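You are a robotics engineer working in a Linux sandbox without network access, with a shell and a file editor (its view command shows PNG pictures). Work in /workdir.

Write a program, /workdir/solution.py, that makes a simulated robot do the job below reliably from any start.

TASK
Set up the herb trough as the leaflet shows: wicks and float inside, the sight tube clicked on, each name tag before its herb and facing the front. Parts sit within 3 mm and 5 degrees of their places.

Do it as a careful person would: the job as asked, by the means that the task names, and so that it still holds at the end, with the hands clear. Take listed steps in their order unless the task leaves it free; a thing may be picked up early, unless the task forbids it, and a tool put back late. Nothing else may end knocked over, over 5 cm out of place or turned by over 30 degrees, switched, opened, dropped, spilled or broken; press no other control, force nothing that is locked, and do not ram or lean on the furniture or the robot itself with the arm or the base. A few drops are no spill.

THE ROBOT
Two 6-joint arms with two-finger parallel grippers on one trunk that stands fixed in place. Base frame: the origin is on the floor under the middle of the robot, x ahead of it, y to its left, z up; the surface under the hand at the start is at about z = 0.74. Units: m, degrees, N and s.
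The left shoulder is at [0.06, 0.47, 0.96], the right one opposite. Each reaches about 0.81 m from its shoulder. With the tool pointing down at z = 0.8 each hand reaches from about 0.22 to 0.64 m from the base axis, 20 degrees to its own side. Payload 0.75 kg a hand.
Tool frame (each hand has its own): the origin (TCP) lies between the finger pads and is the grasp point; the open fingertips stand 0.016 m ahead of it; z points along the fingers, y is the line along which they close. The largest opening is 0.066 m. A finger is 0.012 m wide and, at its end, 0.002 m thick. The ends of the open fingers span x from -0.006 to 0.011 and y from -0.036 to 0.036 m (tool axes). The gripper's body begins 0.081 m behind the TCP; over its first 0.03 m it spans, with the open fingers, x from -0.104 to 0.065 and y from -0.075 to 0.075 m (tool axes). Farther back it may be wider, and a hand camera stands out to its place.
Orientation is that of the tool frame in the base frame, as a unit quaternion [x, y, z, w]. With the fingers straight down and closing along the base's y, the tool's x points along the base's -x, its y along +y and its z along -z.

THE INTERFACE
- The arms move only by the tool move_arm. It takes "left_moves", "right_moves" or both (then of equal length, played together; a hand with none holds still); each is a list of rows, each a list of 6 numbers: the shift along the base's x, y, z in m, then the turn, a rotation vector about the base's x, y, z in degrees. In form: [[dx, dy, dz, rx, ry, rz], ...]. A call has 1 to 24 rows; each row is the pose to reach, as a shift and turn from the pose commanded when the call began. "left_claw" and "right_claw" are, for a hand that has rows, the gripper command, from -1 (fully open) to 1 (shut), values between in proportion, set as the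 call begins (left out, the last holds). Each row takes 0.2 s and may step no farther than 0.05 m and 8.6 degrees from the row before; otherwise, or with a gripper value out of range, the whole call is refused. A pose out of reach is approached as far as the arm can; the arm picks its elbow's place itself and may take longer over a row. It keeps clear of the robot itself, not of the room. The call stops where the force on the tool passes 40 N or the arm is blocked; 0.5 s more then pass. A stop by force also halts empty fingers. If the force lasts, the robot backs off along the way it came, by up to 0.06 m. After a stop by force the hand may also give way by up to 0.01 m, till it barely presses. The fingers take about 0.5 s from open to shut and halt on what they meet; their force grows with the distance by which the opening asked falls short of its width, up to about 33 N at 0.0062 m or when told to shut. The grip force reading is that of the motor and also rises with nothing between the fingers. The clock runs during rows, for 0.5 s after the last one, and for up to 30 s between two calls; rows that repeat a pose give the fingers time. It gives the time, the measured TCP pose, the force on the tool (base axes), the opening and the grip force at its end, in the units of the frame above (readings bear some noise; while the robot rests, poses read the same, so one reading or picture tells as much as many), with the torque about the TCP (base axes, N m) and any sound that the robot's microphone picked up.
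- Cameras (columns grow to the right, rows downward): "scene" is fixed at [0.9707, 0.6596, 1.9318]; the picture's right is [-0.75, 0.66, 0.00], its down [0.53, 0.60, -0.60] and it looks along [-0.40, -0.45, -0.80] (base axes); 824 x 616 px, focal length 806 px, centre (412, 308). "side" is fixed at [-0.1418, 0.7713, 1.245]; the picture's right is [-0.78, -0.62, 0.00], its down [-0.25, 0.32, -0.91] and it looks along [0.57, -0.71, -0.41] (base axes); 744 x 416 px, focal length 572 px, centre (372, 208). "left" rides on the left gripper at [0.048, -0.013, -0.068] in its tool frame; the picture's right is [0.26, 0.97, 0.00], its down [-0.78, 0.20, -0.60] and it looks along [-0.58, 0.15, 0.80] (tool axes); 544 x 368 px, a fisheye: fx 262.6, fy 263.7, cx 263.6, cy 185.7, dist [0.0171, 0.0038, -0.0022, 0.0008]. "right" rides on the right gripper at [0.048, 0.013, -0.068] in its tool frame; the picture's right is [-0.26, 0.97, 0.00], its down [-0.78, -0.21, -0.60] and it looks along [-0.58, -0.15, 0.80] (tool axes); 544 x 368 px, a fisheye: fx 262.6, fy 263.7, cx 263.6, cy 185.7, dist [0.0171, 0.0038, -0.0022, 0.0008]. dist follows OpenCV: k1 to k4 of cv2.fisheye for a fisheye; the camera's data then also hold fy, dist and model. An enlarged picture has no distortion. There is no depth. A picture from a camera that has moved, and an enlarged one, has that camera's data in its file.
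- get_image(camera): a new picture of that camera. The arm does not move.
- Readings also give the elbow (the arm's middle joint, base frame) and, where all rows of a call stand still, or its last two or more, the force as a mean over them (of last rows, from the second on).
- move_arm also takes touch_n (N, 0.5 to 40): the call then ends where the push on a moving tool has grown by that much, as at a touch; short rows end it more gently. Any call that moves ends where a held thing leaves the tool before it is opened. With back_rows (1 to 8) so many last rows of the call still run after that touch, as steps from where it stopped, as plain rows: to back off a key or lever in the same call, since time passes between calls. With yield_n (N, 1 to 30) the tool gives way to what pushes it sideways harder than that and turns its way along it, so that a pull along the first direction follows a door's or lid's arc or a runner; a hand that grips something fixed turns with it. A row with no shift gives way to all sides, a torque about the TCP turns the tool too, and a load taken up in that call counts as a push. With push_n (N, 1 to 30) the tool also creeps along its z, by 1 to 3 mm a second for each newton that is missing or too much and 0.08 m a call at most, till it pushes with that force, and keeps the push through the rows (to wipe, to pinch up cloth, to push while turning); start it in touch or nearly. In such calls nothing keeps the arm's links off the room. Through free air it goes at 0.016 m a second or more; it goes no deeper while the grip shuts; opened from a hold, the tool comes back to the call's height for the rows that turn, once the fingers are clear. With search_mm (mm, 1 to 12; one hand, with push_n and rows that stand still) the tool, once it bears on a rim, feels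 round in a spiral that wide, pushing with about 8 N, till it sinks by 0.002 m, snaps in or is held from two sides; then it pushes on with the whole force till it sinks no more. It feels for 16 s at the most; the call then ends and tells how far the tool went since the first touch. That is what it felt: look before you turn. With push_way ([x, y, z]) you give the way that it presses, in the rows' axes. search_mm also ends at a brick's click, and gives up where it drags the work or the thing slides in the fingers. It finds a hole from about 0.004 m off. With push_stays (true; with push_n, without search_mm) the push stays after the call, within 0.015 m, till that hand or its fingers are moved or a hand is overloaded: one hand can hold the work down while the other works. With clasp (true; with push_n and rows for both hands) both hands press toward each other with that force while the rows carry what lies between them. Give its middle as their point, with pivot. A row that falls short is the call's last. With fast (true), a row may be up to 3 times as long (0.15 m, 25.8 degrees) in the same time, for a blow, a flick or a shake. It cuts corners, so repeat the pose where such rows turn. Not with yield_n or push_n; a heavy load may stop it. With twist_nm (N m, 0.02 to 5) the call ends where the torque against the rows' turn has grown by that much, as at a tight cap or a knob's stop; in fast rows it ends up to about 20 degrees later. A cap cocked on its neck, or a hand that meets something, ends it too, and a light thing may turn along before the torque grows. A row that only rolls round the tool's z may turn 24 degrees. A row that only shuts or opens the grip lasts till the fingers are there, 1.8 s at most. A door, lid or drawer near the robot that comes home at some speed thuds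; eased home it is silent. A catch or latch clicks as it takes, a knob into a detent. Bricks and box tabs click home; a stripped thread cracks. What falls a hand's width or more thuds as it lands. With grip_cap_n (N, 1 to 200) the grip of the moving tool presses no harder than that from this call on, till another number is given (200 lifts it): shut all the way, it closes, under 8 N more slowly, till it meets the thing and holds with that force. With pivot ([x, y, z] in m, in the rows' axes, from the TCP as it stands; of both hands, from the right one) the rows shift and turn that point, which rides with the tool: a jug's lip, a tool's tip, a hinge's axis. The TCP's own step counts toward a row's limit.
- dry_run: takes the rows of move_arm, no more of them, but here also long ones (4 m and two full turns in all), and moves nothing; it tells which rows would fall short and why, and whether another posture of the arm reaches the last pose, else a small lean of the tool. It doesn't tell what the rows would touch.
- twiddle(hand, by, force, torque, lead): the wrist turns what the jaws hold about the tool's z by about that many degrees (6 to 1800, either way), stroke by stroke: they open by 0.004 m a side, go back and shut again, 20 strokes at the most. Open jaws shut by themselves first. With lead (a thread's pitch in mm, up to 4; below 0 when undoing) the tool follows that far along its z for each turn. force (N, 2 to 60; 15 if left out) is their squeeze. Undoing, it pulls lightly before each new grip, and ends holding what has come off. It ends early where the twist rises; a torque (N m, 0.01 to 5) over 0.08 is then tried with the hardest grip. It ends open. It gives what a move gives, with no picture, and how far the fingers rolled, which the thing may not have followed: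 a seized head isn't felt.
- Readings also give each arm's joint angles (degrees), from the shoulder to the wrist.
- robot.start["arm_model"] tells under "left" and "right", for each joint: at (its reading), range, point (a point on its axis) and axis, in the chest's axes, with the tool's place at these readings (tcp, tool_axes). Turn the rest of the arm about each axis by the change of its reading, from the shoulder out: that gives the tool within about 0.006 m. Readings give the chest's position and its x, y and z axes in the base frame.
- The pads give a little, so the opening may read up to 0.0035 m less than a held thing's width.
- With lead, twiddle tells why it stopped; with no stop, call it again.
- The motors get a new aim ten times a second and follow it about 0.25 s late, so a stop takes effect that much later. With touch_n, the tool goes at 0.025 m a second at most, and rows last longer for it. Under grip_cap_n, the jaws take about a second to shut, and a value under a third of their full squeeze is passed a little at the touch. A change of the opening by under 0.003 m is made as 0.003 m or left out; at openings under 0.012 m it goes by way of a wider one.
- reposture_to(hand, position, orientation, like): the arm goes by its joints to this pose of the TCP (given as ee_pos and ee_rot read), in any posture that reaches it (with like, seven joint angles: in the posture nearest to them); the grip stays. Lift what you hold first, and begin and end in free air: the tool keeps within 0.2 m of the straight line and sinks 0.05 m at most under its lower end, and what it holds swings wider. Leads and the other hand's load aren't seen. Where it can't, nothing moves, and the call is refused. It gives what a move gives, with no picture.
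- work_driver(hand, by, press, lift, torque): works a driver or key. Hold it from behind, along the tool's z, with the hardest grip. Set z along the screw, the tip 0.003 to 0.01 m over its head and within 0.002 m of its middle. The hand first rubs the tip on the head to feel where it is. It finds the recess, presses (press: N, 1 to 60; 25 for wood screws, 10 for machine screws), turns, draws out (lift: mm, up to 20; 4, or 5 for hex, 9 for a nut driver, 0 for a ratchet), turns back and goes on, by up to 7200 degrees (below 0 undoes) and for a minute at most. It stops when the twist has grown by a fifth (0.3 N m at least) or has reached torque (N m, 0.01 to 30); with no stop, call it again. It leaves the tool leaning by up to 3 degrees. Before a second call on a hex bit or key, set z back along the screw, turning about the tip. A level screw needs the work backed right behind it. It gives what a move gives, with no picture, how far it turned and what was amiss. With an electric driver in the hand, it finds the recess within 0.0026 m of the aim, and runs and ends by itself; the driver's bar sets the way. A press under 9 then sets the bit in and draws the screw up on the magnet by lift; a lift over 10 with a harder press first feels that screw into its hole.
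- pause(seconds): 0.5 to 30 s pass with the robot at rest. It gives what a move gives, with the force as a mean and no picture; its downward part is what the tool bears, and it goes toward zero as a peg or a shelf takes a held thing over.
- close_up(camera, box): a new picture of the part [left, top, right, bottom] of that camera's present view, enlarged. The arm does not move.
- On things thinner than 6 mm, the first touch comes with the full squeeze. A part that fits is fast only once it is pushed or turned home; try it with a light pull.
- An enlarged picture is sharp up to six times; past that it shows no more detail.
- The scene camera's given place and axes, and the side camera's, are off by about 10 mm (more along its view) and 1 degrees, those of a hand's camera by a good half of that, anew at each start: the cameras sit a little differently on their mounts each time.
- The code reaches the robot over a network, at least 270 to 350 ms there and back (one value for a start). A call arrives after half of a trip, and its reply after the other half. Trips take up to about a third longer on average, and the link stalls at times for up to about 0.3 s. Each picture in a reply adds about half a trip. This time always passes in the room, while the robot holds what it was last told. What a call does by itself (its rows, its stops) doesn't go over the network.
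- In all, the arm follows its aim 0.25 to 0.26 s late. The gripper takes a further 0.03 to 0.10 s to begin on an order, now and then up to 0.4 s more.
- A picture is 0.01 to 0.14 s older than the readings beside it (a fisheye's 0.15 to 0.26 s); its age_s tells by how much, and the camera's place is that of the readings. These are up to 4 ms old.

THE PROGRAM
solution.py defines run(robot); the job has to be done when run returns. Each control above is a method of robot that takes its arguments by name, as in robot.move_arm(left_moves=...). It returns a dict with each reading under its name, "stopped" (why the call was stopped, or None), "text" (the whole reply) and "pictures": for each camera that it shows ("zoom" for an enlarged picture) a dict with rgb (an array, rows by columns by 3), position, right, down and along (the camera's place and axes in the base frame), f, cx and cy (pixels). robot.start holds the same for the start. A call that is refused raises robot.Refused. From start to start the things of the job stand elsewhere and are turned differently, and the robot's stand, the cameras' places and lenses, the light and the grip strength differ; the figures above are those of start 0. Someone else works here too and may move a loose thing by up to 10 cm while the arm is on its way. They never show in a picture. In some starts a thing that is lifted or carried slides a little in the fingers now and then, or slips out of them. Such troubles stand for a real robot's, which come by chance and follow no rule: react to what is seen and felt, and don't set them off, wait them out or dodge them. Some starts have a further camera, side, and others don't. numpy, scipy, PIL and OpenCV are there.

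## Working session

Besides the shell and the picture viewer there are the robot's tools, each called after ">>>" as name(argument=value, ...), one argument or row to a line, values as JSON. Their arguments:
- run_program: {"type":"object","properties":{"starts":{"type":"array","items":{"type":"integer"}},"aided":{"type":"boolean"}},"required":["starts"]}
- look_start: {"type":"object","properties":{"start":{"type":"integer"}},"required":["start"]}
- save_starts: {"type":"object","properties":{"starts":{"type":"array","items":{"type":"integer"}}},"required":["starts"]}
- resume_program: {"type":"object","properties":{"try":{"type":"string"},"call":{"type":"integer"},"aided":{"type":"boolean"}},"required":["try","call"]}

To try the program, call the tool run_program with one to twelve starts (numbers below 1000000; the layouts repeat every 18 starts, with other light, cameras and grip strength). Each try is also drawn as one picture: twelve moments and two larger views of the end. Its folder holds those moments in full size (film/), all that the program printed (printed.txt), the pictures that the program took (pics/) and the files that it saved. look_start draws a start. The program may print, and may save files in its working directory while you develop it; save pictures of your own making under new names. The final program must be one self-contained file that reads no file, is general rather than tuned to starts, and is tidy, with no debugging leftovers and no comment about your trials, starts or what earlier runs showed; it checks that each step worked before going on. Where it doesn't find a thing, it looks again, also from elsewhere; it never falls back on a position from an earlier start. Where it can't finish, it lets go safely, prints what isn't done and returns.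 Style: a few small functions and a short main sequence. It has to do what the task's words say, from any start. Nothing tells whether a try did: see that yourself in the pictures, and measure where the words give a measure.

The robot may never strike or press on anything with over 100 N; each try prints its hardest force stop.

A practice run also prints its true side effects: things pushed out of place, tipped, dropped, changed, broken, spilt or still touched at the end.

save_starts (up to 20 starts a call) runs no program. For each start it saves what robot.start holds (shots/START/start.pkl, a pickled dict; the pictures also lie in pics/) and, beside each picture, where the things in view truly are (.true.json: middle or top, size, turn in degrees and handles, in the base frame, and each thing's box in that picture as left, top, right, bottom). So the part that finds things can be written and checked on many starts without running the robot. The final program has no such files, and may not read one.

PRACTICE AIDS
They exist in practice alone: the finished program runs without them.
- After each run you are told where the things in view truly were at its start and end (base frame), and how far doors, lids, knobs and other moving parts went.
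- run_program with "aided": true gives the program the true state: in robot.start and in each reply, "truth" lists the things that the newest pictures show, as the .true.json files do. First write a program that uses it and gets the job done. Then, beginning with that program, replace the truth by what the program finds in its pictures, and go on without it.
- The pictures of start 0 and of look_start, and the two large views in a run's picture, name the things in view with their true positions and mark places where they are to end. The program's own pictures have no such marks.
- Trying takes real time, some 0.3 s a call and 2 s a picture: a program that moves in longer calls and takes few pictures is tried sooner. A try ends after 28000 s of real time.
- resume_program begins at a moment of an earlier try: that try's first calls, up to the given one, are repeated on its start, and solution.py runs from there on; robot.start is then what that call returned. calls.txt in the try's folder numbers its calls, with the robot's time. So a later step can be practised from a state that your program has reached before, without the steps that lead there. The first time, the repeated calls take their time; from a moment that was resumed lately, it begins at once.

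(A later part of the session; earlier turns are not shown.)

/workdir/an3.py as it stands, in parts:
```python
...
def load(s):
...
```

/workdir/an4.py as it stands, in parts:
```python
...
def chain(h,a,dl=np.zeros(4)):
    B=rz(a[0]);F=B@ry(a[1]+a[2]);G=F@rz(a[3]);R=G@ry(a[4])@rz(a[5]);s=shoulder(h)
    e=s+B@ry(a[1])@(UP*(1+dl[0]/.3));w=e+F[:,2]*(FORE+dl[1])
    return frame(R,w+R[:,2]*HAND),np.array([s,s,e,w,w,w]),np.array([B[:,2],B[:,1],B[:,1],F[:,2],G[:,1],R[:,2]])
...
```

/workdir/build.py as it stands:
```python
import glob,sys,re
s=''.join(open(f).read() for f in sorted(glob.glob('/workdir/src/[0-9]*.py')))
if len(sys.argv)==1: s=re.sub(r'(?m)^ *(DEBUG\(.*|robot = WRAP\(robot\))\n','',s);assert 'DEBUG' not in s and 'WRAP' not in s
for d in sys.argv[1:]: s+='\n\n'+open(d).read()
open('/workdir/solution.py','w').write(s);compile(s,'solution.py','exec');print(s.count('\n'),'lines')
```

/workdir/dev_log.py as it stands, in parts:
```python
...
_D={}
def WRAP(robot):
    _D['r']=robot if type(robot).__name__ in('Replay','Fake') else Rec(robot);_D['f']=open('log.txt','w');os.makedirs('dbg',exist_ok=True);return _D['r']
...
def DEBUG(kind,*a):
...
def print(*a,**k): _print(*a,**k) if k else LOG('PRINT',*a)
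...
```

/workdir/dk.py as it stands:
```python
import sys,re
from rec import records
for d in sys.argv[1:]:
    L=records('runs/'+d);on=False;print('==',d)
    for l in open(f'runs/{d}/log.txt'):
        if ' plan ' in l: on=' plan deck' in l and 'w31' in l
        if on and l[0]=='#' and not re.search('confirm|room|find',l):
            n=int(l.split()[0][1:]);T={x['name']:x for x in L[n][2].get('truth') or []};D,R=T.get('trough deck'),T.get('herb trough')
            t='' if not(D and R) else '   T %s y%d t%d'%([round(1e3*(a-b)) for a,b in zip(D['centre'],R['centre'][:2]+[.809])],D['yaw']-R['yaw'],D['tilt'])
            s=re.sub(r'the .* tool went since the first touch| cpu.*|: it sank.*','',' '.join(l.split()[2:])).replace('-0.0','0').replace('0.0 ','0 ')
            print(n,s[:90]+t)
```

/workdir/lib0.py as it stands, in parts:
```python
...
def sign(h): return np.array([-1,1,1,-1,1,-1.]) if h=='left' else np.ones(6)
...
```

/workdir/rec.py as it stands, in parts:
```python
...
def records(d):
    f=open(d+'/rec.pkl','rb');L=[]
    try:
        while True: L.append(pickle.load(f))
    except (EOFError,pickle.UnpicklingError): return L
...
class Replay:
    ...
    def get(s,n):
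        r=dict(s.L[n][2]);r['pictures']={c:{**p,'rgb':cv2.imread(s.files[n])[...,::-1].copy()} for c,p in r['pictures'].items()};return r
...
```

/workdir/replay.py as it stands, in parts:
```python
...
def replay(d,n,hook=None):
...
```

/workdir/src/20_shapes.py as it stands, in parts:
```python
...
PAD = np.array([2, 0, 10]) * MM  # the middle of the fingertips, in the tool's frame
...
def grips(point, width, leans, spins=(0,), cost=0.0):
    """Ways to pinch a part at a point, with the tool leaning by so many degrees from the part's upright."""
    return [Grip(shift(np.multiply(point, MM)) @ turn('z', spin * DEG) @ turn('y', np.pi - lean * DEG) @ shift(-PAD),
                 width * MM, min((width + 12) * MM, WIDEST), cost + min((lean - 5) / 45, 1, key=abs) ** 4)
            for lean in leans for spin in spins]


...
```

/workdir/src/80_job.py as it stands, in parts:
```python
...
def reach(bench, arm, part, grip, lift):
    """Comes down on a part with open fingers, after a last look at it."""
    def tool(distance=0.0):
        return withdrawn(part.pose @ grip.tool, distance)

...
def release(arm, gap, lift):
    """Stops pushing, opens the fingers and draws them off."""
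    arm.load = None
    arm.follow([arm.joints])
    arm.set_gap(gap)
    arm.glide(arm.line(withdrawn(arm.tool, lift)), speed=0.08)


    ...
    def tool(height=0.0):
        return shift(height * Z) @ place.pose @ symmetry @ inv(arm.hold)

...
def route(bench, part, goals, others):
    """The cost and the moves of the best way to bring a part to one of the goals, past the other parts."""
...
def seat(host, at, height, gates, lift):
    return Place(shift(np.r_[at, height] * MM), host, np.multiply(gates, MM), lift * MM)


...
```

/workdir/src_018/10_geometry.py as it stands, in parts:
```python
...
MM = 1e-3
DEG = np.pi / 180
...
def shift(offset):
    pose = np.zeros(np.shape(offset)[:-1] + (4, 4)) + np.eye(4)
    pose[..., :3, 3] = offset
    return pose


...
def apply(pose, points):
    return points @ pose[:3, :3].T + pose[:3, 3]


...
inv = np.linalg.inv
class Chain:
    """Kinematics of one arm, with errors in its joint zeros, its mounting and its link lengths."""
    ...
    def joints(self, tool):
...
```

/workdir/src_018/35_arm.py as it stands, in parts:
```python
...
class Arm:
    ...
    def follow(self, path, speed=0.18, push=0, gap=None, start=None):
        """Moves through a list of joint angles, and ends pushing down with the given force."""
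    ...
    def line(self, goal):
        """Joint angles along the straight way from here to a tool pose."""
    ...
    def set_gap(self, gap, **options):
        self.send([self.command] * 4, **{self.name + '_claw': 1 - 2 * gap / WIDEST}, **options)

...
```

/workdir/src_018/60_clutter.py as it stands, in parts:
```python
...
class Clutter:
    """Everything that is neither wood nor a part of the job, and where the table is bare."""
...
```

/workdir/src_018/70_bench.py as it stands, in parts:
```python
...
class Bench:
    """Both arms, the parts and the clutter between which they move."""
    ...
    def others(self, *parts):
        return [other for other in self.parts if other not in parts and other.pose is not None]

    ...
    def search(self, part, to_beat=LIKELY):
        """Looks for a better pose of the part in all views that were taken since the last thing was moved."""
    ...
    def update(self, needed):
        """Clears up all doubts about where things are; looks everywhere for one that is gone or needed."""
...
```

```bash
cd /workdir && python3 dk.py 019_start85 019_start83 019_start122; ls runs | tail -30; cat lg.sh
```

```text
== 019_start85
214 plan deck 2.2 l w31 l35/e100>l34/e47 [0.544, 021, 0.798]   T [-58, 375, -41] y92 t0
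222 at (0.2 -0.8 0.1|-0.2 -0.1 0.1) [-1. -0. 3.]   T [-58, 375, -41] y92 t0
223 grip gap 30.7 21.5   T [-58, 375, -41] y92 t0
225 hold deck 1 0.95 (0.2 -0.6 -0.6|0.6 0.4 0.3)   T [-59, 375, -12] y92 t0
227 hold deck 1 0.78 (0.1 -0.1 -0.6|0.5 -0.1 0)   T [1, -1, 50] y0 t1
229 hold deck 1 0.77 (0 0 -0.3|0.2 0 0)   T [2, -1, 52] y1 t1
233 above (0.2 0.5 38.0|0.4 -0.2 0.3) [ 0. -0. -0.]   T [2, 0, 38] y1 t1
239 down (-2.4 -1.3 11.6|-0.1 0.2 -0.5) [-0. -0. 1.] 0.5 1.7 1.6 2.0 1.0 -0.5   T [0, -2, 12] y0 t1
243 above (-0.3 0.1 11.9|0.1 0 0.1) [-8. 9. -1.]   T [1, -1, 12] y1 t1
246 down (1.8 -3.0 9.8|-0.8 -0.9 0) [-2. 1. 6.] 1.9 3.5 7.3   T [3, -4, 9] y1 t1
251 above (0.2 0.1 14.3|0.2 0.1 0.1) [-7. 7. -2.]   T [2, -1, 15] y1 t0
254 down (2.3 -1.7 9.6|-0.6 -0.8 0.0) [-1. 1. 4.] 1.2 3.1 6.9   T [4, -2, 9] y1 t1
255 feel : [0007, 0007, 0062] stopped in row 3 (left hand)   T [0, -3, 5] y0 t2
255 down (0.9 -2.7 3.7|-0.8 -1.1 -0.4) [-5. 6. 1.]   T [0, -3, 5] y0 t2
259 holds deck (0.7 -2.9 3.5|0.3 -1.1 0)   T [0, -2, 5] y0 t2
266 holds deck (0.5 0 3.5|-0.1 -1.6 0.4)   T [0, -2, 5] y0 t2
266 plan deck 2.4 r w31 l40/e52>l40/e54 [0.545, 022, 0.799]   T [0, -2, 5] y0 t2
276 at (0.8 -0.6 -2.6|0 -0.4 0.0) [0. 1. 4.]   T [0, -2, 5] y0 t2
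277 grip gap 30.7 22.3   T [-1, -3, 5] y0 t2
279 hold deck 1 0.72 (-0.7 -0.5 5.5|0.6 -8.9 0.5)   T [0, -2, 53] y1 t9
281 hold deck 1 0.77 (0.3 -0.1 0.1|0.8 -0.3 0.2)   T [-2, -2, 54] y1 t1
283 hold deck 1 0.78 (-0.1 -0.1 0.4|0.3 -0.2 0)   T [-4, -2, 49] y2 t0
286 above (-0.5 -0.5 37.7|-0.1 -0.2 -0.2) [-6. -5. -3.]   T [-3, -3, 41] y1 t1
292 down (-0.3 0.5 12.0|0 0.1 0.1) [0. 1. 2.] -2.7 -0.1 0.3 -1.1 -0.7 0   T [-3, -2, 15] y1 t1
292 above (-0.3 0.5 12.0|0 0.1 0.1) [0. 1. 2.]   T [-3, -2, 15] y1 t1
295 down (2.2 1.2 6.0|0.2 -0.8 -0.1) [-2. -2. 8.] 1.9 4.2 9.1   T [-1, -1, 9] y1 t0
299 above (0.2 -0.5 14.4|-0.2 -0.1 0) [-6. -6. -1.]   T [-2, -3, 17] y1 t1
303 down (3.0 1.8 6.0|0.4 -1.0 0.1) [-1. -1. 7.] -0.4 0.9 5.0 9.3   T [0, 0, 9] y2 t0
304 feel : [0012, 0018, 0051] stopped in row 3 (right hand)   T [1, 0, 5] y1 t5
304 down (2.3 0.8 0.4|1.0 -1.6 0.5) [-4. -5. 1.]   T [1, 0, 5] y1 t5
308 holds deck (-0.1 -0.6 4.0|3.6 0.1 1.4)   T [1, 0, 5] y1 t5
323 holds deck (0.2 0.8 3.8|4.4 -0.2 0.6)   T [1, 0, 5] y1 t5
323 plan deck 2.0 r w31 l-40/e56>l-35/e52 [0.543, 022, 0.798]   T [1, 0, 5] y1 t5
329 at (0.5 -0.3 -0.4|0.1 0.1 0.2) [-0. 2. 2.]   T [1, 0, 5] y1 t5
330 grip gap 31.2 22.0   T [1, -1, 5] y0 t5
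332 hold deck 1 0.00 (0 0 0.0|0 0 0.0)   T [16, 0, 34] y0 t68
332 PRINT Trying again: the deck has swung round in the fingers.   T [16, 0, 34] y0 t68
374 holds deck (0.2 14.7 -1.9|63.3 -1.9 1.6)   T [16, 1, -1] y0 t63
== 019_start83
203 plan deck 2.2 l w31 l35/e99>l35/e47 [0.483, 076, 0.799]   T [-14, 392, -41] y95 t0
209 at (1.0 -0.8 0.8|-0.1 0.1 0) [-1. 1. 1.]   T [-14, 392, -41] y95 t0
210 grip gap 30 22.1   T [-12, 392, -40] y95 t0
212 hold deck 1 0.90 (0.8 0 -0.6|0.3 -0.4 0.2)   T [-13, 392, -13] y95 t1
213 PRINT Trying again: the deck slipped from the fingers.   T [23, 248, -23] y63 t34
236 plan deck 7.9 l w31 l-59/e71>l-25/e32 [0.484, 076, 0.799]   T [23, 248, -23] y63 t34
257 plan deck 2.8 l w31 l59/e71>l25/e46 [0.443, 08, 0.798]   T [64, 253, -23] y64 t34
264 at (1.0 0.5 -0.5|-0.2 0 0.0) [ 5. -6. -3.]   T [64, 253, -23] y64 t34
265 grip gap 29.6 21.8   T [64, 253, -23] y65 t34
267 hold deck 1 0.92 (0 0 -0.3|0 -0.2 -0.2)   T [65, 253, 5] y65 t35
269 hold deck 1 0.83 (0.3 0 -0.1|0.2 -0.1 0.1)   T [-1, 1, 49] y-1 t1
271 hold deck 1 0.83 (0 0 0.0|0 0 0.0)   T [-2, 1, 50] y0 t1
274 above (-0.4 0.6 37.4|0.1 0 0.0) [-2. 2. -5.]   T [-1, 1, 38] y0 t0
280 down (-1.1 -0.2 12.9|-0.1 -0.1 -0.3) [ 0. -1. 2.] -4.1 -1.2 -0.3 -2.6 0 0.8   T [-1, 0, 14] y0 t0
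282 above (0 -0.5 10.9|-0.2 -0.3 -0.3) [ 5. -7. -2.]   T [0, 0, 11] y0 t0
285 down (-0.3 0 2.8|-0.6 -0.5 0) [ 2. -2. 3.] -0.6 3.8 4.8   T [-1, 0, 2] y0 t1
289 holds deck (-0.6 -0.9 -0.2|0.1 -0.1 0.2)   T [0, 1, 0] y0 t0
289 holds deck (-0.6 -0.9 -0.2|0.1 -0.1 0.2)   T [0, 1, 0] y0 t0
== 019_start122
256 plan deck 4.9 l w31 l45/e90>l45/e37 [0.464, -0.104, 0.799]   T [-18, 372, -41] y84 t0
274 plan deck 3.2 l w31 l45/e90>l45/e44 [0.438, -0.106, 0.799]   T [8, 375, -41] y84 t0
281 at (-0.7 1.0 -1.0|0.1 0.1 0.1) [ 0. -2. 2.]   T [8, 375, -41] y84 t0
282 grip gap 31.1 32.7   T [9, 373, -40] y84 t0
284 hold deck 1 0.00 (0 0 0.0|0 0 0)   T [9, 374, -19] y83 t22
284 PRINT Trying again: the deck has swung round in the fingers.   T [9, 374, -19] y83 t22
311 plan deck 3.8 l w31 l45/e90>l45/e44 [0.437, -0.107, 0.798]   T [10, 374, -41] y84 t0
318 at (0.2 -0.6 0.8|-0.2 0 0.1) [1. 1. 2.] -0.7 0 0.3 0.4 0.1 2.1 6.6   T [10, 374, -41] y84 t0
319 grip gap 30.2 33.4   T [11, 373, -41] y84 t0
321 hold deck 1 0.85 (-0.1 0 0.0|0.1 -0.5 0.5)   T [10, 374, -13] y84 t0
323 hold deck 1 0.85 (-0.1 -0.1 0.5|0.3 -0.1 0.6)   T [-1, 1, 51] y0 t1
325 hold deck 1 0.80 (-0.1 -0.1 0.2|0 0 0.1)   T [1, 1, 49] y1 t1
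333 above (-0.5 -0.6 38.5|0 0.1 -0.2) [-2. 3. -4.]   T [-1, -1, 39] y1 t1
339 down (-0.1 -0.8 13.2|-0.3 0 -0.1) [ 0. -0. 2.] -1.1 -2.8 -1.8 -2.4 -0.3 0.7   T [-1, -1, 13] y1 t1
344 above (-0.5 -0.3 10.3|-0.1 0.2 0.0) [-1. 1. -5.]   T [-1, -1, 10] y1 t1
346 down (0.6 -2.2 10.0|-0.4 -0.6 -0.2) [-6. 11. 6.] 3.2 7.6   T [0, -3, 9] y1 t0
349 above (-0.2 0.2 13.7|-0.1 0.1 0.1) [-2. 4. -1.]   T [-1, 0, 14] y1 t1
352 down (2.1 -1.7 10.4|-0.7 -0.7 0.2) [-5. 12. 6.] 2.3 3.8 7.6   T [1, -2, 10] y1 t1
353 feel : [0009, 001, 0055] stopped in row 3 (left hand)   T [0, -4, 5] y1 t2
353 down (0.9 -3.6 5.7|-1.2 -0.3 -0.2) [ 3. -10. 1.]   T [0, -4, 5] y1 t2
354 feel : [0008, 0.0029, 0018]   T [1, -1, 0] y0 t0
354 down (-1.2 -2.9 6.9|-2.6 -2.1 -1.6) [-8. 12. 10.]   T [1, -1, 0] y0 t0
358 holds deck (-0.8 0.2 0.4|-0.3 -0.1 -0.2)   T [1, 1, 0] y1 t0
358 holds deck (-0.8 0.2 0.4|-0.3 -0.1 -0.2)   T [1, 1, 0] y1 t0
017_start54
017_start61
017_start64
017_start66
017_start68
017_start71
018_start72
018_start73
018_start75
018_start76
018_start77
018_start78
018_start80
018_start81
018_start86
018_start87
018_start88
018_start89
019_start100
019_start104
019_start107
019_start113
019_start122
019_start74
019_start79
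019_start82
019_start83
019_start84
019_start85
019_start95
#!/bin/bash
# lg.sh run from to
awk -v a=$2 -v b=$3 '{n=substr($1,2)+0} /^#/&&n>=a&&n<=b' runs/$1/log.txt | grep -v " text " | sed -E 's/^#([0-9]+) [0-9]+s +/\1 /; s/the .* tool went since the first touch//; s/stopped in row.*hand\)//; s/-0\.0/0/g; s/([ (|-])0\./\1./g; s/ cpu.*//' | cut -c1-${4:-130}
```

View /workdir/start0/pics/000_scene.png

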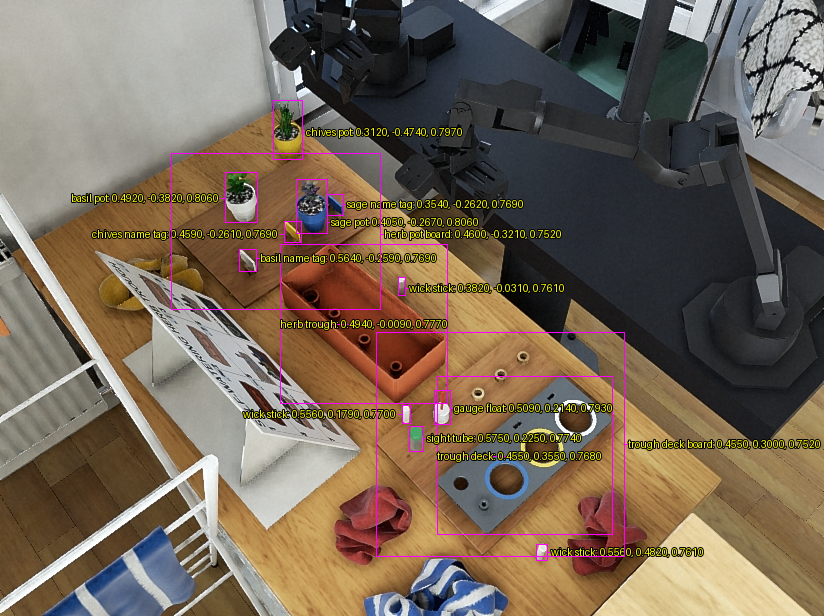

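```bash
cd /workdir && cat rec.py | head -40; cat > t_dk2.py <<'E'
import sys,re,glob
from rec import records
rows=[]
for d in sorted(glob.glob('runs/01[5679]_start*')):
    try: L=records(d);lines=open(d+'/log.txt').readlines()
    except Exception as e: continue
    on=False;cur=None
    for l in lines:
        if ' plan ' in l:
            on=' plan deck' in l and 'w31' in l
            if on: pl=re.search(r'([lr]) w31 (\S+)',l).groups()
        if on and l[0]=='#':
            n=int(l.split()[0][1:]);T={x['name']:x for x in L[min(n,len(L)-1)][2].get('truth') or []};D,R=T.get('trough deck'),T.get('herb trough')
            if 'grip gap' in l: cur=[d[5:],*pl,l.split('gap')[1].strip()];rows.append(cur)
            elif cur and ' down ' in l:
                z=float(re.search(r'\(\S+ \S+ (\S+)\|',l).group(1))
                if z<11.5 and D: cur.append('%.1f/%d'%(z,round(1e3*(D['centre'][2]-.809))))
            elif cur and ' feel' in l: cur.append('F')
            elif cur and 'PRINT' in l: cur.append(l.split(':')[-1].strip()[:30])
for r in rows: print(*r)
E
python3 t_dk2.py
```

```text
# dev only: records every call of a run so that it can be replayed offline
import pickle,time,glob,cv2,numpy as np
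class Rec:
    def __init__(s,robot):
        s._r=robot;s.start=robot.start;s.Refused=robot.Refused;s.f=open('rec.pkl','wb');s.n=0;s.pics=0;s.put('start',{},robot.start);s.t=0
    def put(s,name,k,r):
        r=dict(r);r['pictures']={c:{**p,'rgb':cv2.imencode('.png',p['rgb'],[cv2.IMWRITE_PNG_COMPRESSION,1])[1] if name=='start' else None} for c,p in r.get('pictures',{}).items()}
        pickle.dump((name,k,r),s.f);s.f.flush()
    def __getattr__(s,name):
        def call(**k):
            r=getattr(s._r,name)(**k);s.n+=1;s.pics+=name=='close_up';s.put(name,k,r);s.t=r.get('time_s',s.t);s.last=r;return r
        return call
def records(d):
    f=open(d+'/rec.pkl','rb');L=[]
    try:
        while True: L.append(pickle.load(f))
    except (EOFError,pickle.UnpicklingError): return L
class End(BaseException): pass
class Replay:
    class Refused(Exception): pass
    def __init__(s,d):
        s.d=d;s.L=records(d);s.n=s.pics=0;s.start=s.L[0][2];s.t=0
        s.files=dict(zip([n for n,e in enumerate(s.L) if e[0]=='close_up'],sorted(glob.glob(d+'/pics/*_zoom.png'),key=lambda f:int(f.split('/')[-1].split('_')[0]))))
        for p in s.start['pictures'].values(): p['rgb']=cv2.imdecode(p['rgb'],1)
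    def get(s,n):
        r=dict(s.L[n][2]);r['pictures']={c:{**p,'rgb':cv2.imread(s.files[n])[...,::-1].copy()} for c,p in r['pictures'].items()};return r
    def __getattr__(s,name):
        def call(**k):
            s.n+=1
            if s.n>=len(s.L) or s.L[s.n][0]!=name: raise End(s.n)
            r=s.get(s.n);s.t=r.get('time_s',s.t);s.last=r;return r
        return call
015_start19 l l10/e127>l9/e54 29.9 30.3 8.8/10 -0.2/0
015_start20 l l30/e95>l30/e51 29.7 30.2 0.4/0
015_start21 l l-5/e129>l-5/e53 30.0 33.1 0.7/2 the left arm does not reach th
015_start23 l l35/e102>l35/e53 27.7 32.9 the deck slipped from the fing
015_start23 l l-30/e102>l-30/e48 29.5 33.1 7.4/8 F 0.6/0
015_start27 l l35/e96>l35/e53 30.1 32.7 the deck slipped from the fing
015_start27 l l-28/e73>l-30/e48 28.2 32.5 the deck slipped from the fing
015_start27 l l31/e76>l30/e46 29.4 33.4 F F the deck slipped from the fing out of reach. deck, basil pot, chives pot, s
015_start29 l l40/e96>l40/e52 29.7 24.0 3.9/0
015_start31 l l40/e97>l40/e52 29.4 30.0 1.2/2
015_start33 l l-5/e131>l-4/e54 30.0 33.5 0.1/-41 the left arm does not reach th
015_start33 l l10/e130>l9/e58 29.2 32.2 8.5/8 F 0.8/0
015_start35 l l30/e105>l30/e53 30.0 29.9 9.4/10 -0.5/0
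016_start40 l l35/e98>l35/e49 29.9 33.1 F -2.3/0
016_start42 l l-15/e113>l-15/e52 29.8 32.8 -0.5/1
016_start43 l l35/e80>l35/e52 28.8 28.2 the deck slipped from the fing
016_start43 l l-30/e83>l-30/e47 29.2 28.2 1.9/0
016_start44 l l20/e117>l20/e52 29.5 20.8 0.4/1
016_start45 l l35/e96>l35/e53 30.4 25.7 1.7/2
016_start46 l l20/e98>l20/e63 29.8 32.1 11.3/12 4.1/5 F -3.0/0
016_start48 l l35/e99>l35/e51 30.2 30.6 the deck slipped from the fing deck, basil pot, chives pot, s
016_start50 l l45/e91>l45/e41 30.2 33.3 9.3/9 F 5.6/5 F 6.4/0 F 4.2/5 F 8.6/5 the deck slipped from the fing
016_start50 r l0/e70>l0/e68 29.3 32.8 F F 6.5/9 8.5/9 F -0.9/0
016_start51 l l5/e131>l5/e54 29.4 21.7 0.3/1
016_start52 l l45/e82>l45/e42 30.0 32.4 8.4/10 9.2/9 F 2.0/1
016_start53 l l30/e105>l30/e52 29.7 33.1 7.3/9 F -0.0/1
017_start37 l l-10/e126>l-10/e52 29.8 20.6 7.0/5 6.8/5 F 1.3/1
017_start38 l l30/e95>l30/e50 30.0 33.2 F 5.6/9 F -2.0/0
017_start39 l l-5/e129>l-5/e53 30.4 25.4 1.3/-40 the left arm does not reach th
017_start39 l l10/e127>l9/e57 29.4 24.4 11.3/12 0.8/2
017_start47 l l35/e99>l34/e47 29.9 33.1 F -8.0/0
017_start49 l l35/e100>l34/e50 30.2 32.4 -0.3/0
017_start54 l l20/e115>l19/e56 29.6 20.9 -0.6/1
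017_start61 l l35/e80>l35/e51 29.9 32.8 1.8/2
017_start64 l l10/e98>l9/e58 30.1 24.7 -0.3/0
017_start66 l l35/e99>l35/e52 30.2 21.1 9.5/9 6.4/7 F -0.7/0
017_start68 l l45/e91>l45/e44 30.4 22.3 the deck slipped from the fing
017_start68 l l40/e73>l44/e44 30.3 23.1 F 10.9/15 F 10.8/15 9.7/12 10.0/9 8.9/8 F 9.7/0 the deck slipped from the fing
017_start71 l l30/e104>l30/e52 30.4 25.4 1.3/1
019_start100 l l10/e97>l10/e54 29.9 33.2 0.5/1
019_start104 l l45/e91>l45/e40 30.5 32.9 11.3/13 0.4/0
019_start107 l l30/e104>l30/e51 29.7 32.6 the deck slipped from the fing
019_start107 l l-30/e104>l-30/e53 30.0 33.0 4.6/7 4.2/5 F -2.2/1
019_start113 l l35/e102>l35/e52 30.0 27.0 F 7.7/15 F -8.0/0
019_start122 l l45/e90>l45/e44 31.1 32.7 the deck has swung round in th
019_start122 l l45/e90>l45/e44 30.2 33.4 10.0/9 10.4/10 F 5.7/5 F 6.9/0
019_start74 l l30/e96>l30/e50 30.0 33.0 10.4/11 -0.2/0
019_start79 l l35/e79>l35/e51 30.2 25.1 8.1/10 -0.5/0
019_start82 l l15/e98>l15/e55 29.4 33.1 0.7/1
019_start83 l l35/e99>l35/e47 30.0 22.1 the deck slipped from the fing
019_start83 l l59/e71>l25/e46 29.6 21.8 2.8/2
019_start84 l l35/e98>l35/e51 30.0 23.9 9.0/9 9.9/9 6.4/5 F -0.0/0
019_start85 l l35/e100>l34/e47 30.7 21.5 9.8/9 9.6/9 F 3.7/5
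019_start85 r l40/e52>l40/e54 30.7 22.3 6.0/9 6.0/9 F 0.4/5
019_start85 r l-40/e56>l-35/e52 31.2 22.0 the deck has swung round in th
019_start95 l l35/e102>l35/e53 29.9 33.5 9.7/9 0.6/1
```

```bash
cd /workdir && cat replay.py; diff <(cat solution.py) runs/019_start85/solution.py | head; cp -r src src_019; cat src/30_view.py | sed -n 1,112p; sed -n 205,218p runs/019_start85/calls.txt | cut -c1-150
```

```text
# dev only: replays a recorded run through its own solution.py up to call N; leaves the globals in G
import sys,os,pickle
os.environ['OPENBLAS_NUM_THREADS']='1'
sys.path.insert(0,'/workdir')
from rec import Replay,End
def replay(d,n,hook=None):
    d=os.path.abspath(d);G={'__name__':'sol'};exec(compile(open(d+'/solution.py').read(),d+'/solution.py','exec'),G)
    R=Replay(d);R.L=R.L[:n+1];o='/tmp/replay_'+d.split('/')[-1];os.makedirs(o,exist_ok=True);os.chdir(o)
    def cal(arms,V):
        for a,(c,m,rm) in zip(arms,pickle.load(open(d+'/cal.pkl','rb'))): a.chain=G['Chain'](a.shoulder);a.chain.__dict__=c;a.mount=m;a.read_mount=rm
        for v in V: v.locate()
    G['calibrate']=cal
    if hook: hook(G)
    try: G['run'](R)
    except End: pass
    os.chdir('/workdir');return G


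# ---------------------------------------------------------------- pictures

def tone(rgb, colour):
    """How much pixels look like a colour; above zero they count as it."""
    red, green, blue = np.moveaxis(np.log(rgb.astype(np.float32) + 8), -1, 0)
    u, v = red - green, green - blue
    return {
        'white': lambda: 0.34 - np.hypot(u - 0.08, v - 0.05) + 0.2 * np.minimum(green - 5, 0),
        'grey': lambda: 0.2 - np.hypot(u + 0.04, v + 0.04) + 0.3 * np.minimum(green - 4.2, 0),
        'blue': lambda: -0.6 * u - 0.8 * v - 0.22,
        'yellow': lambda: np.minimum(v - 2.2 * u - 0.3, 4 * u + 0.5),
        'green': lambda: 2 * np.minimum(v, 0) - u - 0.15,
        'red': lambda: u - 1.3 * v - 0.25,
        'clay': lambda: u - 0.8 * v - 0.12,
        'wood': lambda: np.minimum(np.minimum(v - 0.24, v - 0.95 * u), 2.2 * u + 0.2 - v),
        'light': lambda: green,
        'dark': lambda: -green,
    }[colour.replace('pale', 'white')]()


def reported_camera(picture):
    pose = shift(picture['position'])
    axes = np.array([picture['right'], picture['down'], picture['along']]).T
    pose[:3, :3] = Rotation.from_matrix(axes).as_matrix()
    return pose


class View:
    """An enlarged, undistorted picture from a hand camera."""

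    def __init__(self, arm, picture):
        self.arm, self.gap, self.rgb = arm, arm.gap, picture['rgb']
        self.focal, self.centre = picture['f'], np.array([picture['cx'], picture['cy']]) - 0.5
        self.reported = reported_camera(picture)
        self.read_mount = inv(arm.read_pose()) @ self.reported
        self.masks = {}
        self.locate()

    def locate(self):
        self.joints = self.arm.nominal.joints(self.reported @ inv(self.arm.read_mount))
        self.tool = self.arm.chain.tool(self.joints)
        self.pose = self.tool @ self.arm.mount
        self.eye = self.pose[:3, 3]

    def unobscured(self):
        """The pixels that the hand's own fingers leave free."""
        free = np.ones(self.rgb.shape[:2], np.uint8)
        for finger in finger_sections(self.gap, np.linspace(-80, 16, 25)):
            points = apply(self.tool, (finger[:, None] + grid(*[[-MM, MM]] * 3)).reshape(-1, 3))
            pixels = self.pixels(points[self.depth(points) > 5 * MM])
            cv2.fillConvexPoly(free, cv2.convexHull(pixels.astype(np.int32)), 0)
        return free

    def beside(self, parts):
        """The pixels that neither the fingers nor the parts cover."""
        free = self.unobscured.copy()
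        for points in (apply(part.pose, piece.corners) for part in parts for piece in part.solids):
            if self.depth(points).max() > 0.02:
                pixels = self.pixels(points[self.depth(points) > 0.02])
                cv2.fillConvexPoly(free, cv2.convexHull(pixels.astype(np.int32)), 0)
        return cv2.erode(free, np.ones((5, 5)))

    def mask(self, colour):
        if colour not in self.masks:
            self.masks[colour] = np.packbits(tone(self.rgb, colour) > 0)
        return np.unpackbits(self.masks[colour], count=self.rgb[..., 0].size).reshape(self.rgb.shape[:2])

    def depth(self, points):
        return (points - self.eye) @ self.pose[:3, 2]

    def pixels(self, points):
        local = (points - self.eye) @ self.pose[:3, :3]
        return local[..., :2] / np.maximum(local[..., 2:], 5 * MM) * self.focal + self.centre

    def rays(self, pixels):
        """Lines of sight in the camera's axes."""
        return np.concatenate([(pixels - self.centre) / self.focal, np.ones_like(pixels[..., :1])], -1)

    def on_level(self, pixels, height):
        rays = self.rays(pixels) @ self.pose[:3, :3].T
        return self.eye + rays * (height - self.eye[2]) / np.minimum(rays[..., 2:], -1e-3)

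    def frames(self, pixels, margin=3):
        return ((pixels > margin) & (pixels < np.array(self.rgb.shape[1::-1]) - 1 - margin)).all(-1)

    def colours(self, pixels):
        """The colours at a table of pixels."""
        return cv2.remap(self.rgb, pixels.astype(np.float32), None, cv2.INTER_LINEAR, borderMode=cv2.BORDER_REPLICATE)

    def shows(self, points, parts):
        """Whether each point is in the picture, with neither a finger nor one of the parts before it."""
        pixels = self.pixels(points)
        seen = self.frames(pixels)
        seen[seen] = self.unobscured[tuple(pixels[seen].astype(int).T[::-1])] > 0
        seen[seen] = in_sight(self.eye, points[seen], parts)
        return seen


def in_sight(eye, points, parts):
    """Whether none of the parts lies between the eye and each point."""
    seen, ways = np.ones(len(points), bool), unit(points - eye)
    for part in parts:
        towards = apply(part.pose, part.middle) - eye
        near = (ways @ towards) ** 2 > towards @ towards - part.radius ** 2
        if near.any():
            local = inv(part.pose)
            for piece in part.solids:
                seen[near] &= ~piece.hides(apply(local, eye), apply(local, points[near]))
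    return seen
205 375.6 s move_arm
206 378.2 s move_arm
207 378.4 s close_up
208 382.1 s move_arm
209 382.4 s close_up
210 387.9 s move_arm
211 388.2 s close_up
212 393.6 s move_arm
213 397.4 s move_arm
214 397.7 s close_up
215 403.8 s move_arm
216 405.4 s move_arm
217 405.7 s close_up
218 407.7 s move_arm
```

```bash
cd /workdir && cat > snap.py <<'E'
# dev only: snap.py rundir call ... : the bench's state after these calls
import sys,pickle,copy
from replay import replay
import rec
d=sys.argv[1];N=sorted(map(int,sys.argv[2:]))
def hook(G):
    get=rec.Replay.get
    def g(s,n):
        if n-1 in N:
            b=G['_D']['b']
            S=dict(arms=[{k:v for k,v in a.__dict__.items() if k not in('robot','nominal','chain','load','lens','reading')}|{'chain':a.chain.__dict__} for a in b.arms],
              parts=[(p.pose,p.sunk,p.fast,b.assembly.get(p)) for p in b.parts],clutter=b.clutter.__dict__,pulled=b.pulled,start=s.start,reading={k:v for k,v in s.L[n-1][2].items() if k!='pictures'},
              readings=[{k:v for k,v in a.reading.items() if k!='pictures'} for a in b.arms])
            pickle.dump(S,open('/workdir/data/snap_%s_%d.pkl'%(d.split('/')[-1],n-1),'wb'));print('saved',n-1)
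        return get(s,n)
    rec.Replay.get=g
replay(d,N[-1]+1,hook)
E
time python3 snap.py runs/019_start85 214 266 323; ls -la data/snap*; sed -n '266,268p;323,325p' runs/019_start85/calls.txt; cat src/60_clutter.py | head -50
```

```text
saved 214
saved 266
saved 323
-rw-r--r-- 1 agent agent 18863645 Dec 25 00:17 data/snap_019_start85_214.pkl
-rw-r--r-- 1 agent agent 18864986 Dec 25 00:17 data/snap_019_start85_266.pkl
-rw-r--r-- 1 agent agent 18865747 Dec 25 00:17 data/snap_019_start85_323.pkl
266 479.6 s close_up
267 482.5 s move_arm
268 482.7 s close_up
323 584.3 s close_up
324 589.6 s move_arm
325 589.9 s close_up


# ---------------------------------------------------------------- what else is on the table

class Clutter:
    """Everything that is neither wood nor a part of the job, and where the table is bare."""
    CELL = 6 * MM

    def __init__(self, views, parts):
        _, wood, seen = Voxels.tally(views, parts, 'wood')
        filled = np.cumprod(seen // 4 >= wood, 2).sum(2) * (seen[..., 0] > 1)
        filled = ndimage.grey_closing(ndimage.median_filter(filled, 3)[::2, ::2], 9)
        filled[filled == Voxels.SIZE[2]] = 60
        xs, ys = (Voxels.ORIGIN[k] + np.arange(2 * Voxels.SIZE[k]) * self.CELL / 4 for k in (0, 1))
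        spots = grid(xs[::4], ys[::4], [TABLE])
        for part in parts:
            if isinstance(part, Trough):
                filled *= part.pieces[0].distance(apply(inv(part.pose), spots)).reshape(filled.shape) > 0.01
        for row, x in enumerate(xs[::4]):  # what faces the robot is low or, like the leaflet, leans back
            filled[row] = np.minimum(filled[row], filled[row - 1] + 3) * (x > 0.2)
        self.distances = (ndimage.distance_transform_edt(np.arange(70) >= filled[..., None]) - 0.5) * self.CELL
        wooden = np.flatnonzero((wood[..., 0] > 0.6 * seen[..., 0]).sum(0) > 30)
        self.sides = ys[2 * wooden[[0, -1]]] + [-0.08, 0.08]  # beyond the table's ends there may be unseen walls
        table, board = (self.agreement(views, xs, ys, height)[::4, ::4] for height in (TABLE, BOARD))
        bare = spots[ndimage.distance_transform_edt((table > board) & (table > 0.1)).ravel() * self.CELL > 0.03]
        surely_table = ndimage.binary_erosion(table > 0.45 * table.max(), iterations=2)  # a wooden floor may agree weakly
        edges = ConvexHull(spots[surely_table.ravel(), :2]).equations
        self.bare_spots = bare[(bare[:, :2] @ edges[:, :2].T + edges[:, 2]).max(1) < -0.05]

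    @staticmethod
    def agreement(views, xs, ys, height):
        """How alike the grain is in all views, if it lies at that height."""
        total = squares = count = 0
        for view in views:
            detail, usable = np.clip(grain(view, xs, ys, height), -2, 2)
            total, squares, count = total + detail, squares + detail ** 2, count + usable
        likeness = cv2.blur(total ** 2 - squares, (11, 11)) / cv2.blur(squares * (count - 1) + 2, (11, 11))
        return cv2.GaussianBlur(likeness, (0, 0), 8)

    def distance(self, points):
        mapped = ndimage.map_coordinates(self.distances, (points - Voxels.ORIGIN).T / self.CELL, order=1, mode='nearest')
        return np.min([mapped, points[:, 1] - self.sides[0], self.sides[1] - points[:, 1]], 0)


def body_distance(points):
    """How far each point is from the robot's platform and the feet of its arms."""
    x, y, z = points.T
    foot = np.maximum(np.hypot(x - 0.06, abs(y) - 0.47) - 0.1 + 0.4 * (z - 0.9), z - 1.02)
    return np.minimum(np.maximum(x - 0.19, z - 0.84), foot)

real	0m28.674s
user	0m28.821s
sys	0m1.617s
```

```bash
cd /workdir && cat > dev_resume.py <<'E'
def restore(robot,f):
    S=pickle.load(open(f,'rb'));robot=WRAP(robot);now=robot.start;robot.start=S['start'];b=Bench(robot);DEBUG('start',b)
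    for a,d in zip(b.arms,S['arms']):
        c=d.pop('chain');a.__dict__.update(d);a.chain=Chain(a.shoulder);a.chain.__dict__=c
    for a,r in zip(b.arms,S['readings']): a.reading=r
    for p,(T,s,f,A) in zip(b.parts,S['parts']):
        p.pose,p.sunk,p.fast=T,s,f
        if A is not None: b.assembly[p]=A
    b.clutter=Clutter.__new__(Clutter);b.clutter.__dict__=S['clutter'];b.pulled=S['pulled'];b.surveys=1
    return b
def truth(name):
    t=[x for x in _D['r'].last.get('truth') or [] if x['name']==name]
    return t and (t[0]['centre'],t[0]['yaw'],t[0]['tilt'])
E
cat > dev_exp.py <<'E'
def run(robot):
    b=restore(robot,'/workdir/data/snap_019_start85_214.pkl');deck=b.deck;arm=b.arms[0]
    _,m=route(b,deck,[seat(b.trough,(0,0),58,[35,8],52)],b.others(deck))
    g0=m[0].grip
    L,S=[(l,s) for l in range(-45,46,5) for s in(90,270) if np.allclose(grips((20,14.5,12.5),31,[l],[s])[0].tool,g0.tool)][0]
    _print('planned',L,S)
    for lean in (L,45*np.sign(L),20*np.sign(L),0,-L):
        out=[]
        try:
            for k,dy in enumerate((0,2,4,-2,-4)):
                g=grips((20,14.5+dy,12.5),31,[lean],[S])[0]
                reach(b,arm,deck,g,0.02)
                at=apply(inv(deck.pose),apply(arm.tool,PAD))/MM-[20,14.5,12.5]
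                arm.set_gap(0);gap=arm.gap
                out.append('y%.1f z%.1f:%.1f'%(at[1],at[2],gap/MM))
                release(arm,g.opening,0.02)
        except Failed as e: out.append(str(e))
        _print(lean,'tool z in deck',g.tool[:3,2].round(2),'x',g.tool[:3,0].round(2),' | '.join(out),truth('trough deck'))
E
python3 build.py dev_log.py dev_resume.py dev_exp.py
```

```text
1850 lines
```

>>> resume_program(
  try="019_start85",
  call=214,
  aided=true,
)

```text
start 85: the program crashed; ended at 398 s after 0 calls; force stops 0; side effects: none; picture: runs/020_start85/film.png
truly, at the start (base frame, m): herb trough middle [0.538, -0.017, 0.777], turned -90.0 degrees; trough deck middle [0.485, 0.355, 0.768], turned 2.0 degrees; basil pot middle [0.463, -0.293, 0.806], turned -1.0 degrees; basil name tag middle [0.613, -0.254, 0.769], turned -90.0 degrees; wick stick middle [0.381, 0.053, 0.761], turned 135.0 degrees; chives pot middle [0.565, -0.496, 0.797], turned -174.0 degrees; chives name tag middle [0.508, -0.255, 0.769], turned -90.0 degrees; wick stick middle [0.449, 0.008, 0.761], turned 170.0 degrees; sage pot middle [0.374, -0.433, 0.806], turned 10.0 degrees; sage name tag middle [0.403, -0.255, 0.769], turned -90.0 degrees; wick stick middle [0.364, 0.175, 0.77], turned -64.0 degrees; gauge float middle [0.534, 0.207, 0.793], turned 70.0 degrees; sight tube middle [0.61, 0.23, 0.774], turned 92.0 degrees; herb pot board middle [0.508, -0.315, 0.752], turned -90.0 degrees; trough deck board middle [0.487, 0.3, 0.752], turned -88.0 degrees
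truly, at the end (base frame, m): herb trough middle [0.543, -0.02, 0.777], turned -90.0 degrees; trough deck middle [0.485, 0.355, 0.768], turned 2.0 degrees; basil pot middle [0.463, -0.293, 0.806], turned -1.0 degrees; basil name tag middle [0.613, -0.254, 0.769], turned -90.0 degrees; wick stick middle [0.558, -0.001, 0.766], turned 28.0 degrees; chives pot middle [0.565, -0.496, 0.797], turned -174.0 degrees; chives name tag middle [0.508, -0.255, 0.769], turned -90.0 degrees; wick stick middle [0.557, 0.08, 0.766], turned 174.0 degrees; sage pot middle [0.374, -0.433, 0.806], turned 10.0 degrees; sage name tag middle [0.403, -0.255, 0.769], turned -90.0 degrees; wick stick middle [0.557, -0.08, 0.766], turned -170.0 degrees; gauge float middle [0.565, -0.139, 0.789], turned -33.0 degrees; sight tube middle [0.61, 0.23, 0.774], turned 92.0 degrees; trough deck board middle [0.487, 0.3, 0.752], turned -88.0 degrees; herb trough leaflet middle [0.8, -0.016, 0.873], turned -92.0 degrees; herb pot board middle [0.508, -0.315, 0.752], turned -90.0 degrees
Traceback (most recent call last):
  File "solution.py", line 1837, in run
    L,S=[(l,s) for l in range(-45,46,5) for s in(90,270) if np.allclose(grips((20,14.5,12.5),31,[l],[s])[0].tool,g0.tool)][0]
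        ~~~~~~~~~~~~~~~~~~~~~~~~~~~~~~~~~~~~~~~~~~~~~~~~~~~~~~~~~~~~~~~~~~~~~~~~~~~~~~~~~~~~~~~~~~~~~~~~~~~~~~~~~~~~~~~~~~^^^
IndexError: list index out of range
```

```bash
cd /workdir && python3 - <<'E'
s=open('dev_exp.py').read()
s=s.replace("L,S=[(l,s) for l in range(-45,46,5) for s in(90,270) if np.allclose(grips((20,14.5,12.5),31,[l],[s])[0].tool,g0.tool)][0]","L,S,GX,GZ=[(l,s,x,z) for l in range(-45,46,5) for s in(90,270) for x in(20,-60) for z in(12.5,14.5) if np.allclose(grips((x,14.5,z),31,[l],[s])[0].tool,g0.tool)][0]")
s=s.replace("'planned',L,S","'planned',L,S,GX,GZ").replace("(20,14.5+dy","(GX,14.5+dy").replace("[20,14.5,12.5]","[GX,14.5,12.5]")
open('dev_exp.py','w').write(s)
E
python3 build.py dev_log.py dev_resume.py dev_exp.py
```

```text
1850 lines
```

>>> resume_program(
  try="019_start85",
  call=214,
  aided=true,
)

```text
start 85: the program ran to its end; ended at 691 s after 210 calls; force stops 0; side effects: none; picture: runs/021_start85/film.png
truly, at the start (base frame, m): herb trough middle [0.538, -0.017, 0.777], turned -90.0 degrees; trough deck middle [0.485, 0.355, 0.768], turned 2.0 degrees; basil pot middle [0.463, -0.293, 0.806], turned -1.0 degrees; basil name tag middle [0.613, -0.254, 0.769], turned -90.0 degrees; wick stick middle [0.381, 0.053, 0.761], turned 135.0 degrees; chives pot middle [0.565, -0.496, 0.797], turned -174.0 degrees; chives name tag middle [0.508, -0.255, 0.769], turned -90.0 degrees; wick stick middle [0.449, 0.008, 0.761], turned 170.0 degrees; sage pot middle [0.374, -0.433, 0.806], turned 10.0 degrees; sage name tag middle [0.403, -0.255, 0.769], turned -90.0 degrees; wick stick middle [0.364, 0.175, 0.77], turned -64.0 degrees; gauge float middle [0.534, 0.207, 0.793], turned 70.0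 degrees; sight tube middle [0.61, 0.23, 0.774], turned 92.0 degrees; herb pot board middle [0.508, -0.315, 0.752], turned -90.0 degrees; trough deck board middle [0.487, 0.3, 0.752], turned -88.0 degrees
truly, at the end (base frame, m): herb trough middle [0.543, -0.02, 0.777], turned -90.0 degrees; trough deck middle [0.483, 0.346, 0.768], turned 2.0 degrees; basil pot middle [0.463, -0.293, 0.806], turned -1.0 degrees; basil name tag middle [0.613, -0.254, 0.769], turned -90.0 degrees; wick stick middle [0.558, -0.001, 0.766], turned 28.0 degrees; chives pot middle [0.565, -0.496, 0.797], turned -174.0 degrees; chives name tag middle [0.508, -0.255, 0.769], turned -90.0 degrees; wick stick middle [0.557, 0.08, 0.766], turned 174.0 degrees; sage pot middle [0.374, -0.433, 0.806], turned 10.0 degrees; sage name tag middle [0.403, -0.255, 0.769], turned -90.0 degrees; wick stick middle [0.557, -0.08, 0.766], turned -170.0 degrees; gauge float middle [0.565, -0.139, 0.789], turned -33.0 degrees; sight tube middle [0.61, 0.23, 0.774], turned 92.0 degrees; trough deck board middle [0.487, 0.3, 0.752], turned -88.0 degrees; red sock middle [0.508, 0.525, 0.759], its own corners (two of the hem, then the upper outer ends) [[0.585, 0.537, 0.747], [0.481, 0.544, 0.741], [0.499, 0.512, 0.741], [0.496, 0.466, 0.743]], the middle of its top edge [0.533, 0.539, 0.797], 34% lying open; red sock middle [0.761, 0.28, 0.759], its own corners (two of the hem, then the upper outer ends) [[0.805, 0.32, 0.745], [0.744, 0.246, 0.742], [0.774, 0.225, 0.742], [0.717, 0.234, 0.742]], the middle of its top edge [0.76, 0.32, 0.765], 36% lying open
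planned -35 270 -60 12.5
-35 tool z in deck [ 0.    0.57 -0.82] x [0.   0.82 0.57] y-0.1 z-0.8:30.7 | y2.4 z-0.9:31.4 | y4.2 z-0.5:32.4 | y-1.9 z0.4:30.7 | y-3.9 z-0.4:30.7 ([0.486, 0.353, 0.768], 2.0, 0)
-45 tool z in deck [ 0.    0.71 -0.71] x [0.   0.71 0.71] y0.0 z-0.1:31.7 | y1.5 z0.2:31.7 | y4.1 z-0.1:32.4 | y-1.9 z0.1:30.2 | y-3.8 z0.6:30.2 ([0.489, 0.347, 0.768], 2.0, 0)
-20 tool z in deck [ 0.    0.34 -0.94] x [0.   0.94 0.34] y-0.9 z0.6:30.0 | y2.2 z-0.2:30.7 | y4.4 z0.1:32.2 | y-2.2 z-0.5:30.5 | y-3.8 z-0.8:31.2 ([0.487, 0.346, 0.768], 2.0, 0)
0 tool z in deck [-0. -0. -1.] x [ 0.  1. -0.] y-0.7 z0.1:29.3 | y2.6 z0.0:30.7 | y4.4 z-0.9:31.7 | y-1.8 z-0.6:29.5 | y-3.5 z0.1:30.5 ([0.484, 0.345, 0.768], 3.0, 0)
35 tool z in deck [-0.   -0.57 -0.82] x [ 0.    0.82 -0.57] y0.3 z-0.0:30.0 | y1.9 z-0.4:30.7 | y3.8 z0.2:31.0 | y-1.6 z-0.3:30.7 | y-4.0 z-0.2:31.7 ([0.483, 0.346, 0.768], 2.0, 0)
```

```bash
cd /workdir && cat > dev_exp.py <<'E'
def run(robot):
    b=restore(robot,'/workdir/data/snap_019_start85_214.pkl');deck=b.deck;arm=b.arms[0]
    for lean,GX in ((-40,-60),(40,20)):
      for z in (12.5,8):
        out=[]
        for dy in (0,2.5,-2.5):
          try:
                y=(z-10.3)*np.tan(lean*DEG)-0.6+dy
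                g=grips((GX,14.5+y,z),31,[lean],[270])[0]
                reach(b,arm,deck,g,0.025)
                at=apply(inv(deck.pose),apply(arm.tool,PAD))/MM-[GX,14.5+y-dy,z]
                arm.set_gap(0);gap=arm.gap;T=arm.tool
                arm.follow(arm.line(shift(.025*Z)@T),speed=.06);t1=truth('trough deck')
                arm.follow([arm.chain.joints(shift(np.multiply(s,MM))@T) for s in ((0,0,45),(0,0,20),(0,0,45),(0,0,20),(0,0,45),(0,0,25))],speed=.2);t2=truth('trough deck')
                out.append('y%.1f z%.1f:%.1f>%.1f t%s %s'%(at[1],at[2],gap/MM,arm.gap/MM,t1 and t1[2],t2 and t2[2]))
                arm.follow(arm.line(T),speed=.05)
                release(arm,g.opening,0.025)
          except Failed as e: out.append(str(e));b.update(deck)
        _print(lean,z,' | '.join(out),truth('trough deck'))
E
python3 build.py dev_log.py dev_resume.py dev_exp.py
```

```text
1851 lines
```

>>> resume_program(
  try="019_start85",
  call=214,
  aided=true,
)

```text
start 85: the program ran to its end; ended at 625 s after 147 calls; force stops 0; side effects: none; picture: runs/022_start85/film.png
truly, at the start (base frame, m): herb trough middle [0.538, -0.017, 0.777], turned -90.0 degrees; trough deck middle [0.485, 0.355, 0.768], turned 2.0 degrees; basil pot middle [0.463, -0.293, 0.806], turned -1.0 degrees; basil name tag middle [0.613, -0.254, 0.769], turned -90.0 degrees; wick stick middle [0.381, 0.053, 0.761], turned 135.0 degrees; chives pot middle [0.565, -0.496, 0.797], turned -174.0 degrees; chives name tag middle [0.508, -0.255, 0.769], turned -90.0 degrees; wick stick middle [0.449, 0.008, 0.761], turned 170.0 degrees; sage pot middle [0.374, -0.433, 0.806], turned 10.0 degrees; sage name tag middle [0.403, -0.255, 0.769], turned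 -90.0 degrees; wick stick middle [0.364, 0.175, 0.77], turned -64.0 degrees; gauge float middle [0.534, 0.207, 0.793], turned 70.0 degrees; sight tube middle [0.61, 0.23, 0.774], turned 92.0 degrees; herb pot board middle [0.508, -0.315, 0.752], turned -90.0 degrees; trough deck board middle [0.487, 0.3, 0.752], turned -88.0 degrees
truly, at the end (base frame, m): herb trough middle [0.543, -0.02, 0.777], turned -90.0 degrees; trough deck middle [0.499, 0.354, 0.768], turned 1.0 degrees; basil pot middle [0.463, -0.293, 0.806], turned -1.0 degrees; basil name tag middle [0.613, -0.254, 0.769], turned -90.0 degrees; wick stick middle [0.558, -0.001, 0.766], turned 28.0 degrees; chives pot middle [0.565, -0.496, 0.797], turned -174.0 degrees; chives name tag middle [0.508, -0.255, 0.769], turned -90.0 degrees; wick stick middle [0.557, 0.08, 0.766], turned 174.0 degrees; sage pot middle [0.374, -0.433, 0.806], turned 10.0 degrees; sage name tag middle [0.403, -0.255, 0.769], turned -90.0 degrees; wick stick middle [0.557, -0.08, 0.766], turned -170.0 degrees; gauge float middle [0.565, -0.139, 0.789], turned -33.0 degrees; sight tube middle [0.61, 0.23, 0.774], turned 92.0 degrees; trough deck board middle [0.487, 0.3, 0.752], turned -88.0 degrees; red sock middle [0.508, 0.525, 0.759], its own corners (two of the hem, then the upper outer ends) [[0.585, 0.537, 0.747], [0.481, 0.544, 0.741], [0.499, 0.512, 0.741], [0.496, 0.466, 0.743]], the middle of its top edge [0.533, 0.539, 0.797], 34% lying open; red sock middle [0.761, 0.28, 0.759], its own corners (two of the hem, then the upper outer ends) [[0.805, 0.32, 0.745], [0.744, 0.246, 0.742], [0.774, 0.225, 0.742], [0.717, 0.234, 0.742]], the middle of its top edge [0.76, 0.32, 0.765], 36% lying open
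-40 12.5 y0.5 z-0.3:31.0>30.5 t1 1 | y2.0 z-0.6:31.2>30.2 t18 19 | y-1.7 z0.5:30.7>30.5 t1 1 ([0.487, 0.353, 0.768], 2.0, 0)
-40 8 y0.4 z0.3:33.4>31.7 t17 17 | y2.0 z0.1:33.1>31.4 t16 15 | y-1.9 z1.4:31.9>31.0 t18 17 ([0.496, 0.347, 0.768], 2.0, 0)
40 12.5 y-0.1 z0.4:30.5>30.5 t0 0 | y1.8 z-0.2:30.7>30.5 t1 1 | y-2.8 z0.1:30.7>30.7 t0 0 ([0.499, 0.349, 0.768], 1.0, 0)
40 8 y-0.4 z0.6:30.7>30.5 t1 1 | y2.7 z-0.4:30.7>30.5 t1 1 | y-2.4 z-0.5:30.7>30.7 t0 0 ([0.499, 0.354, 0.768], 1.0, 0)
```

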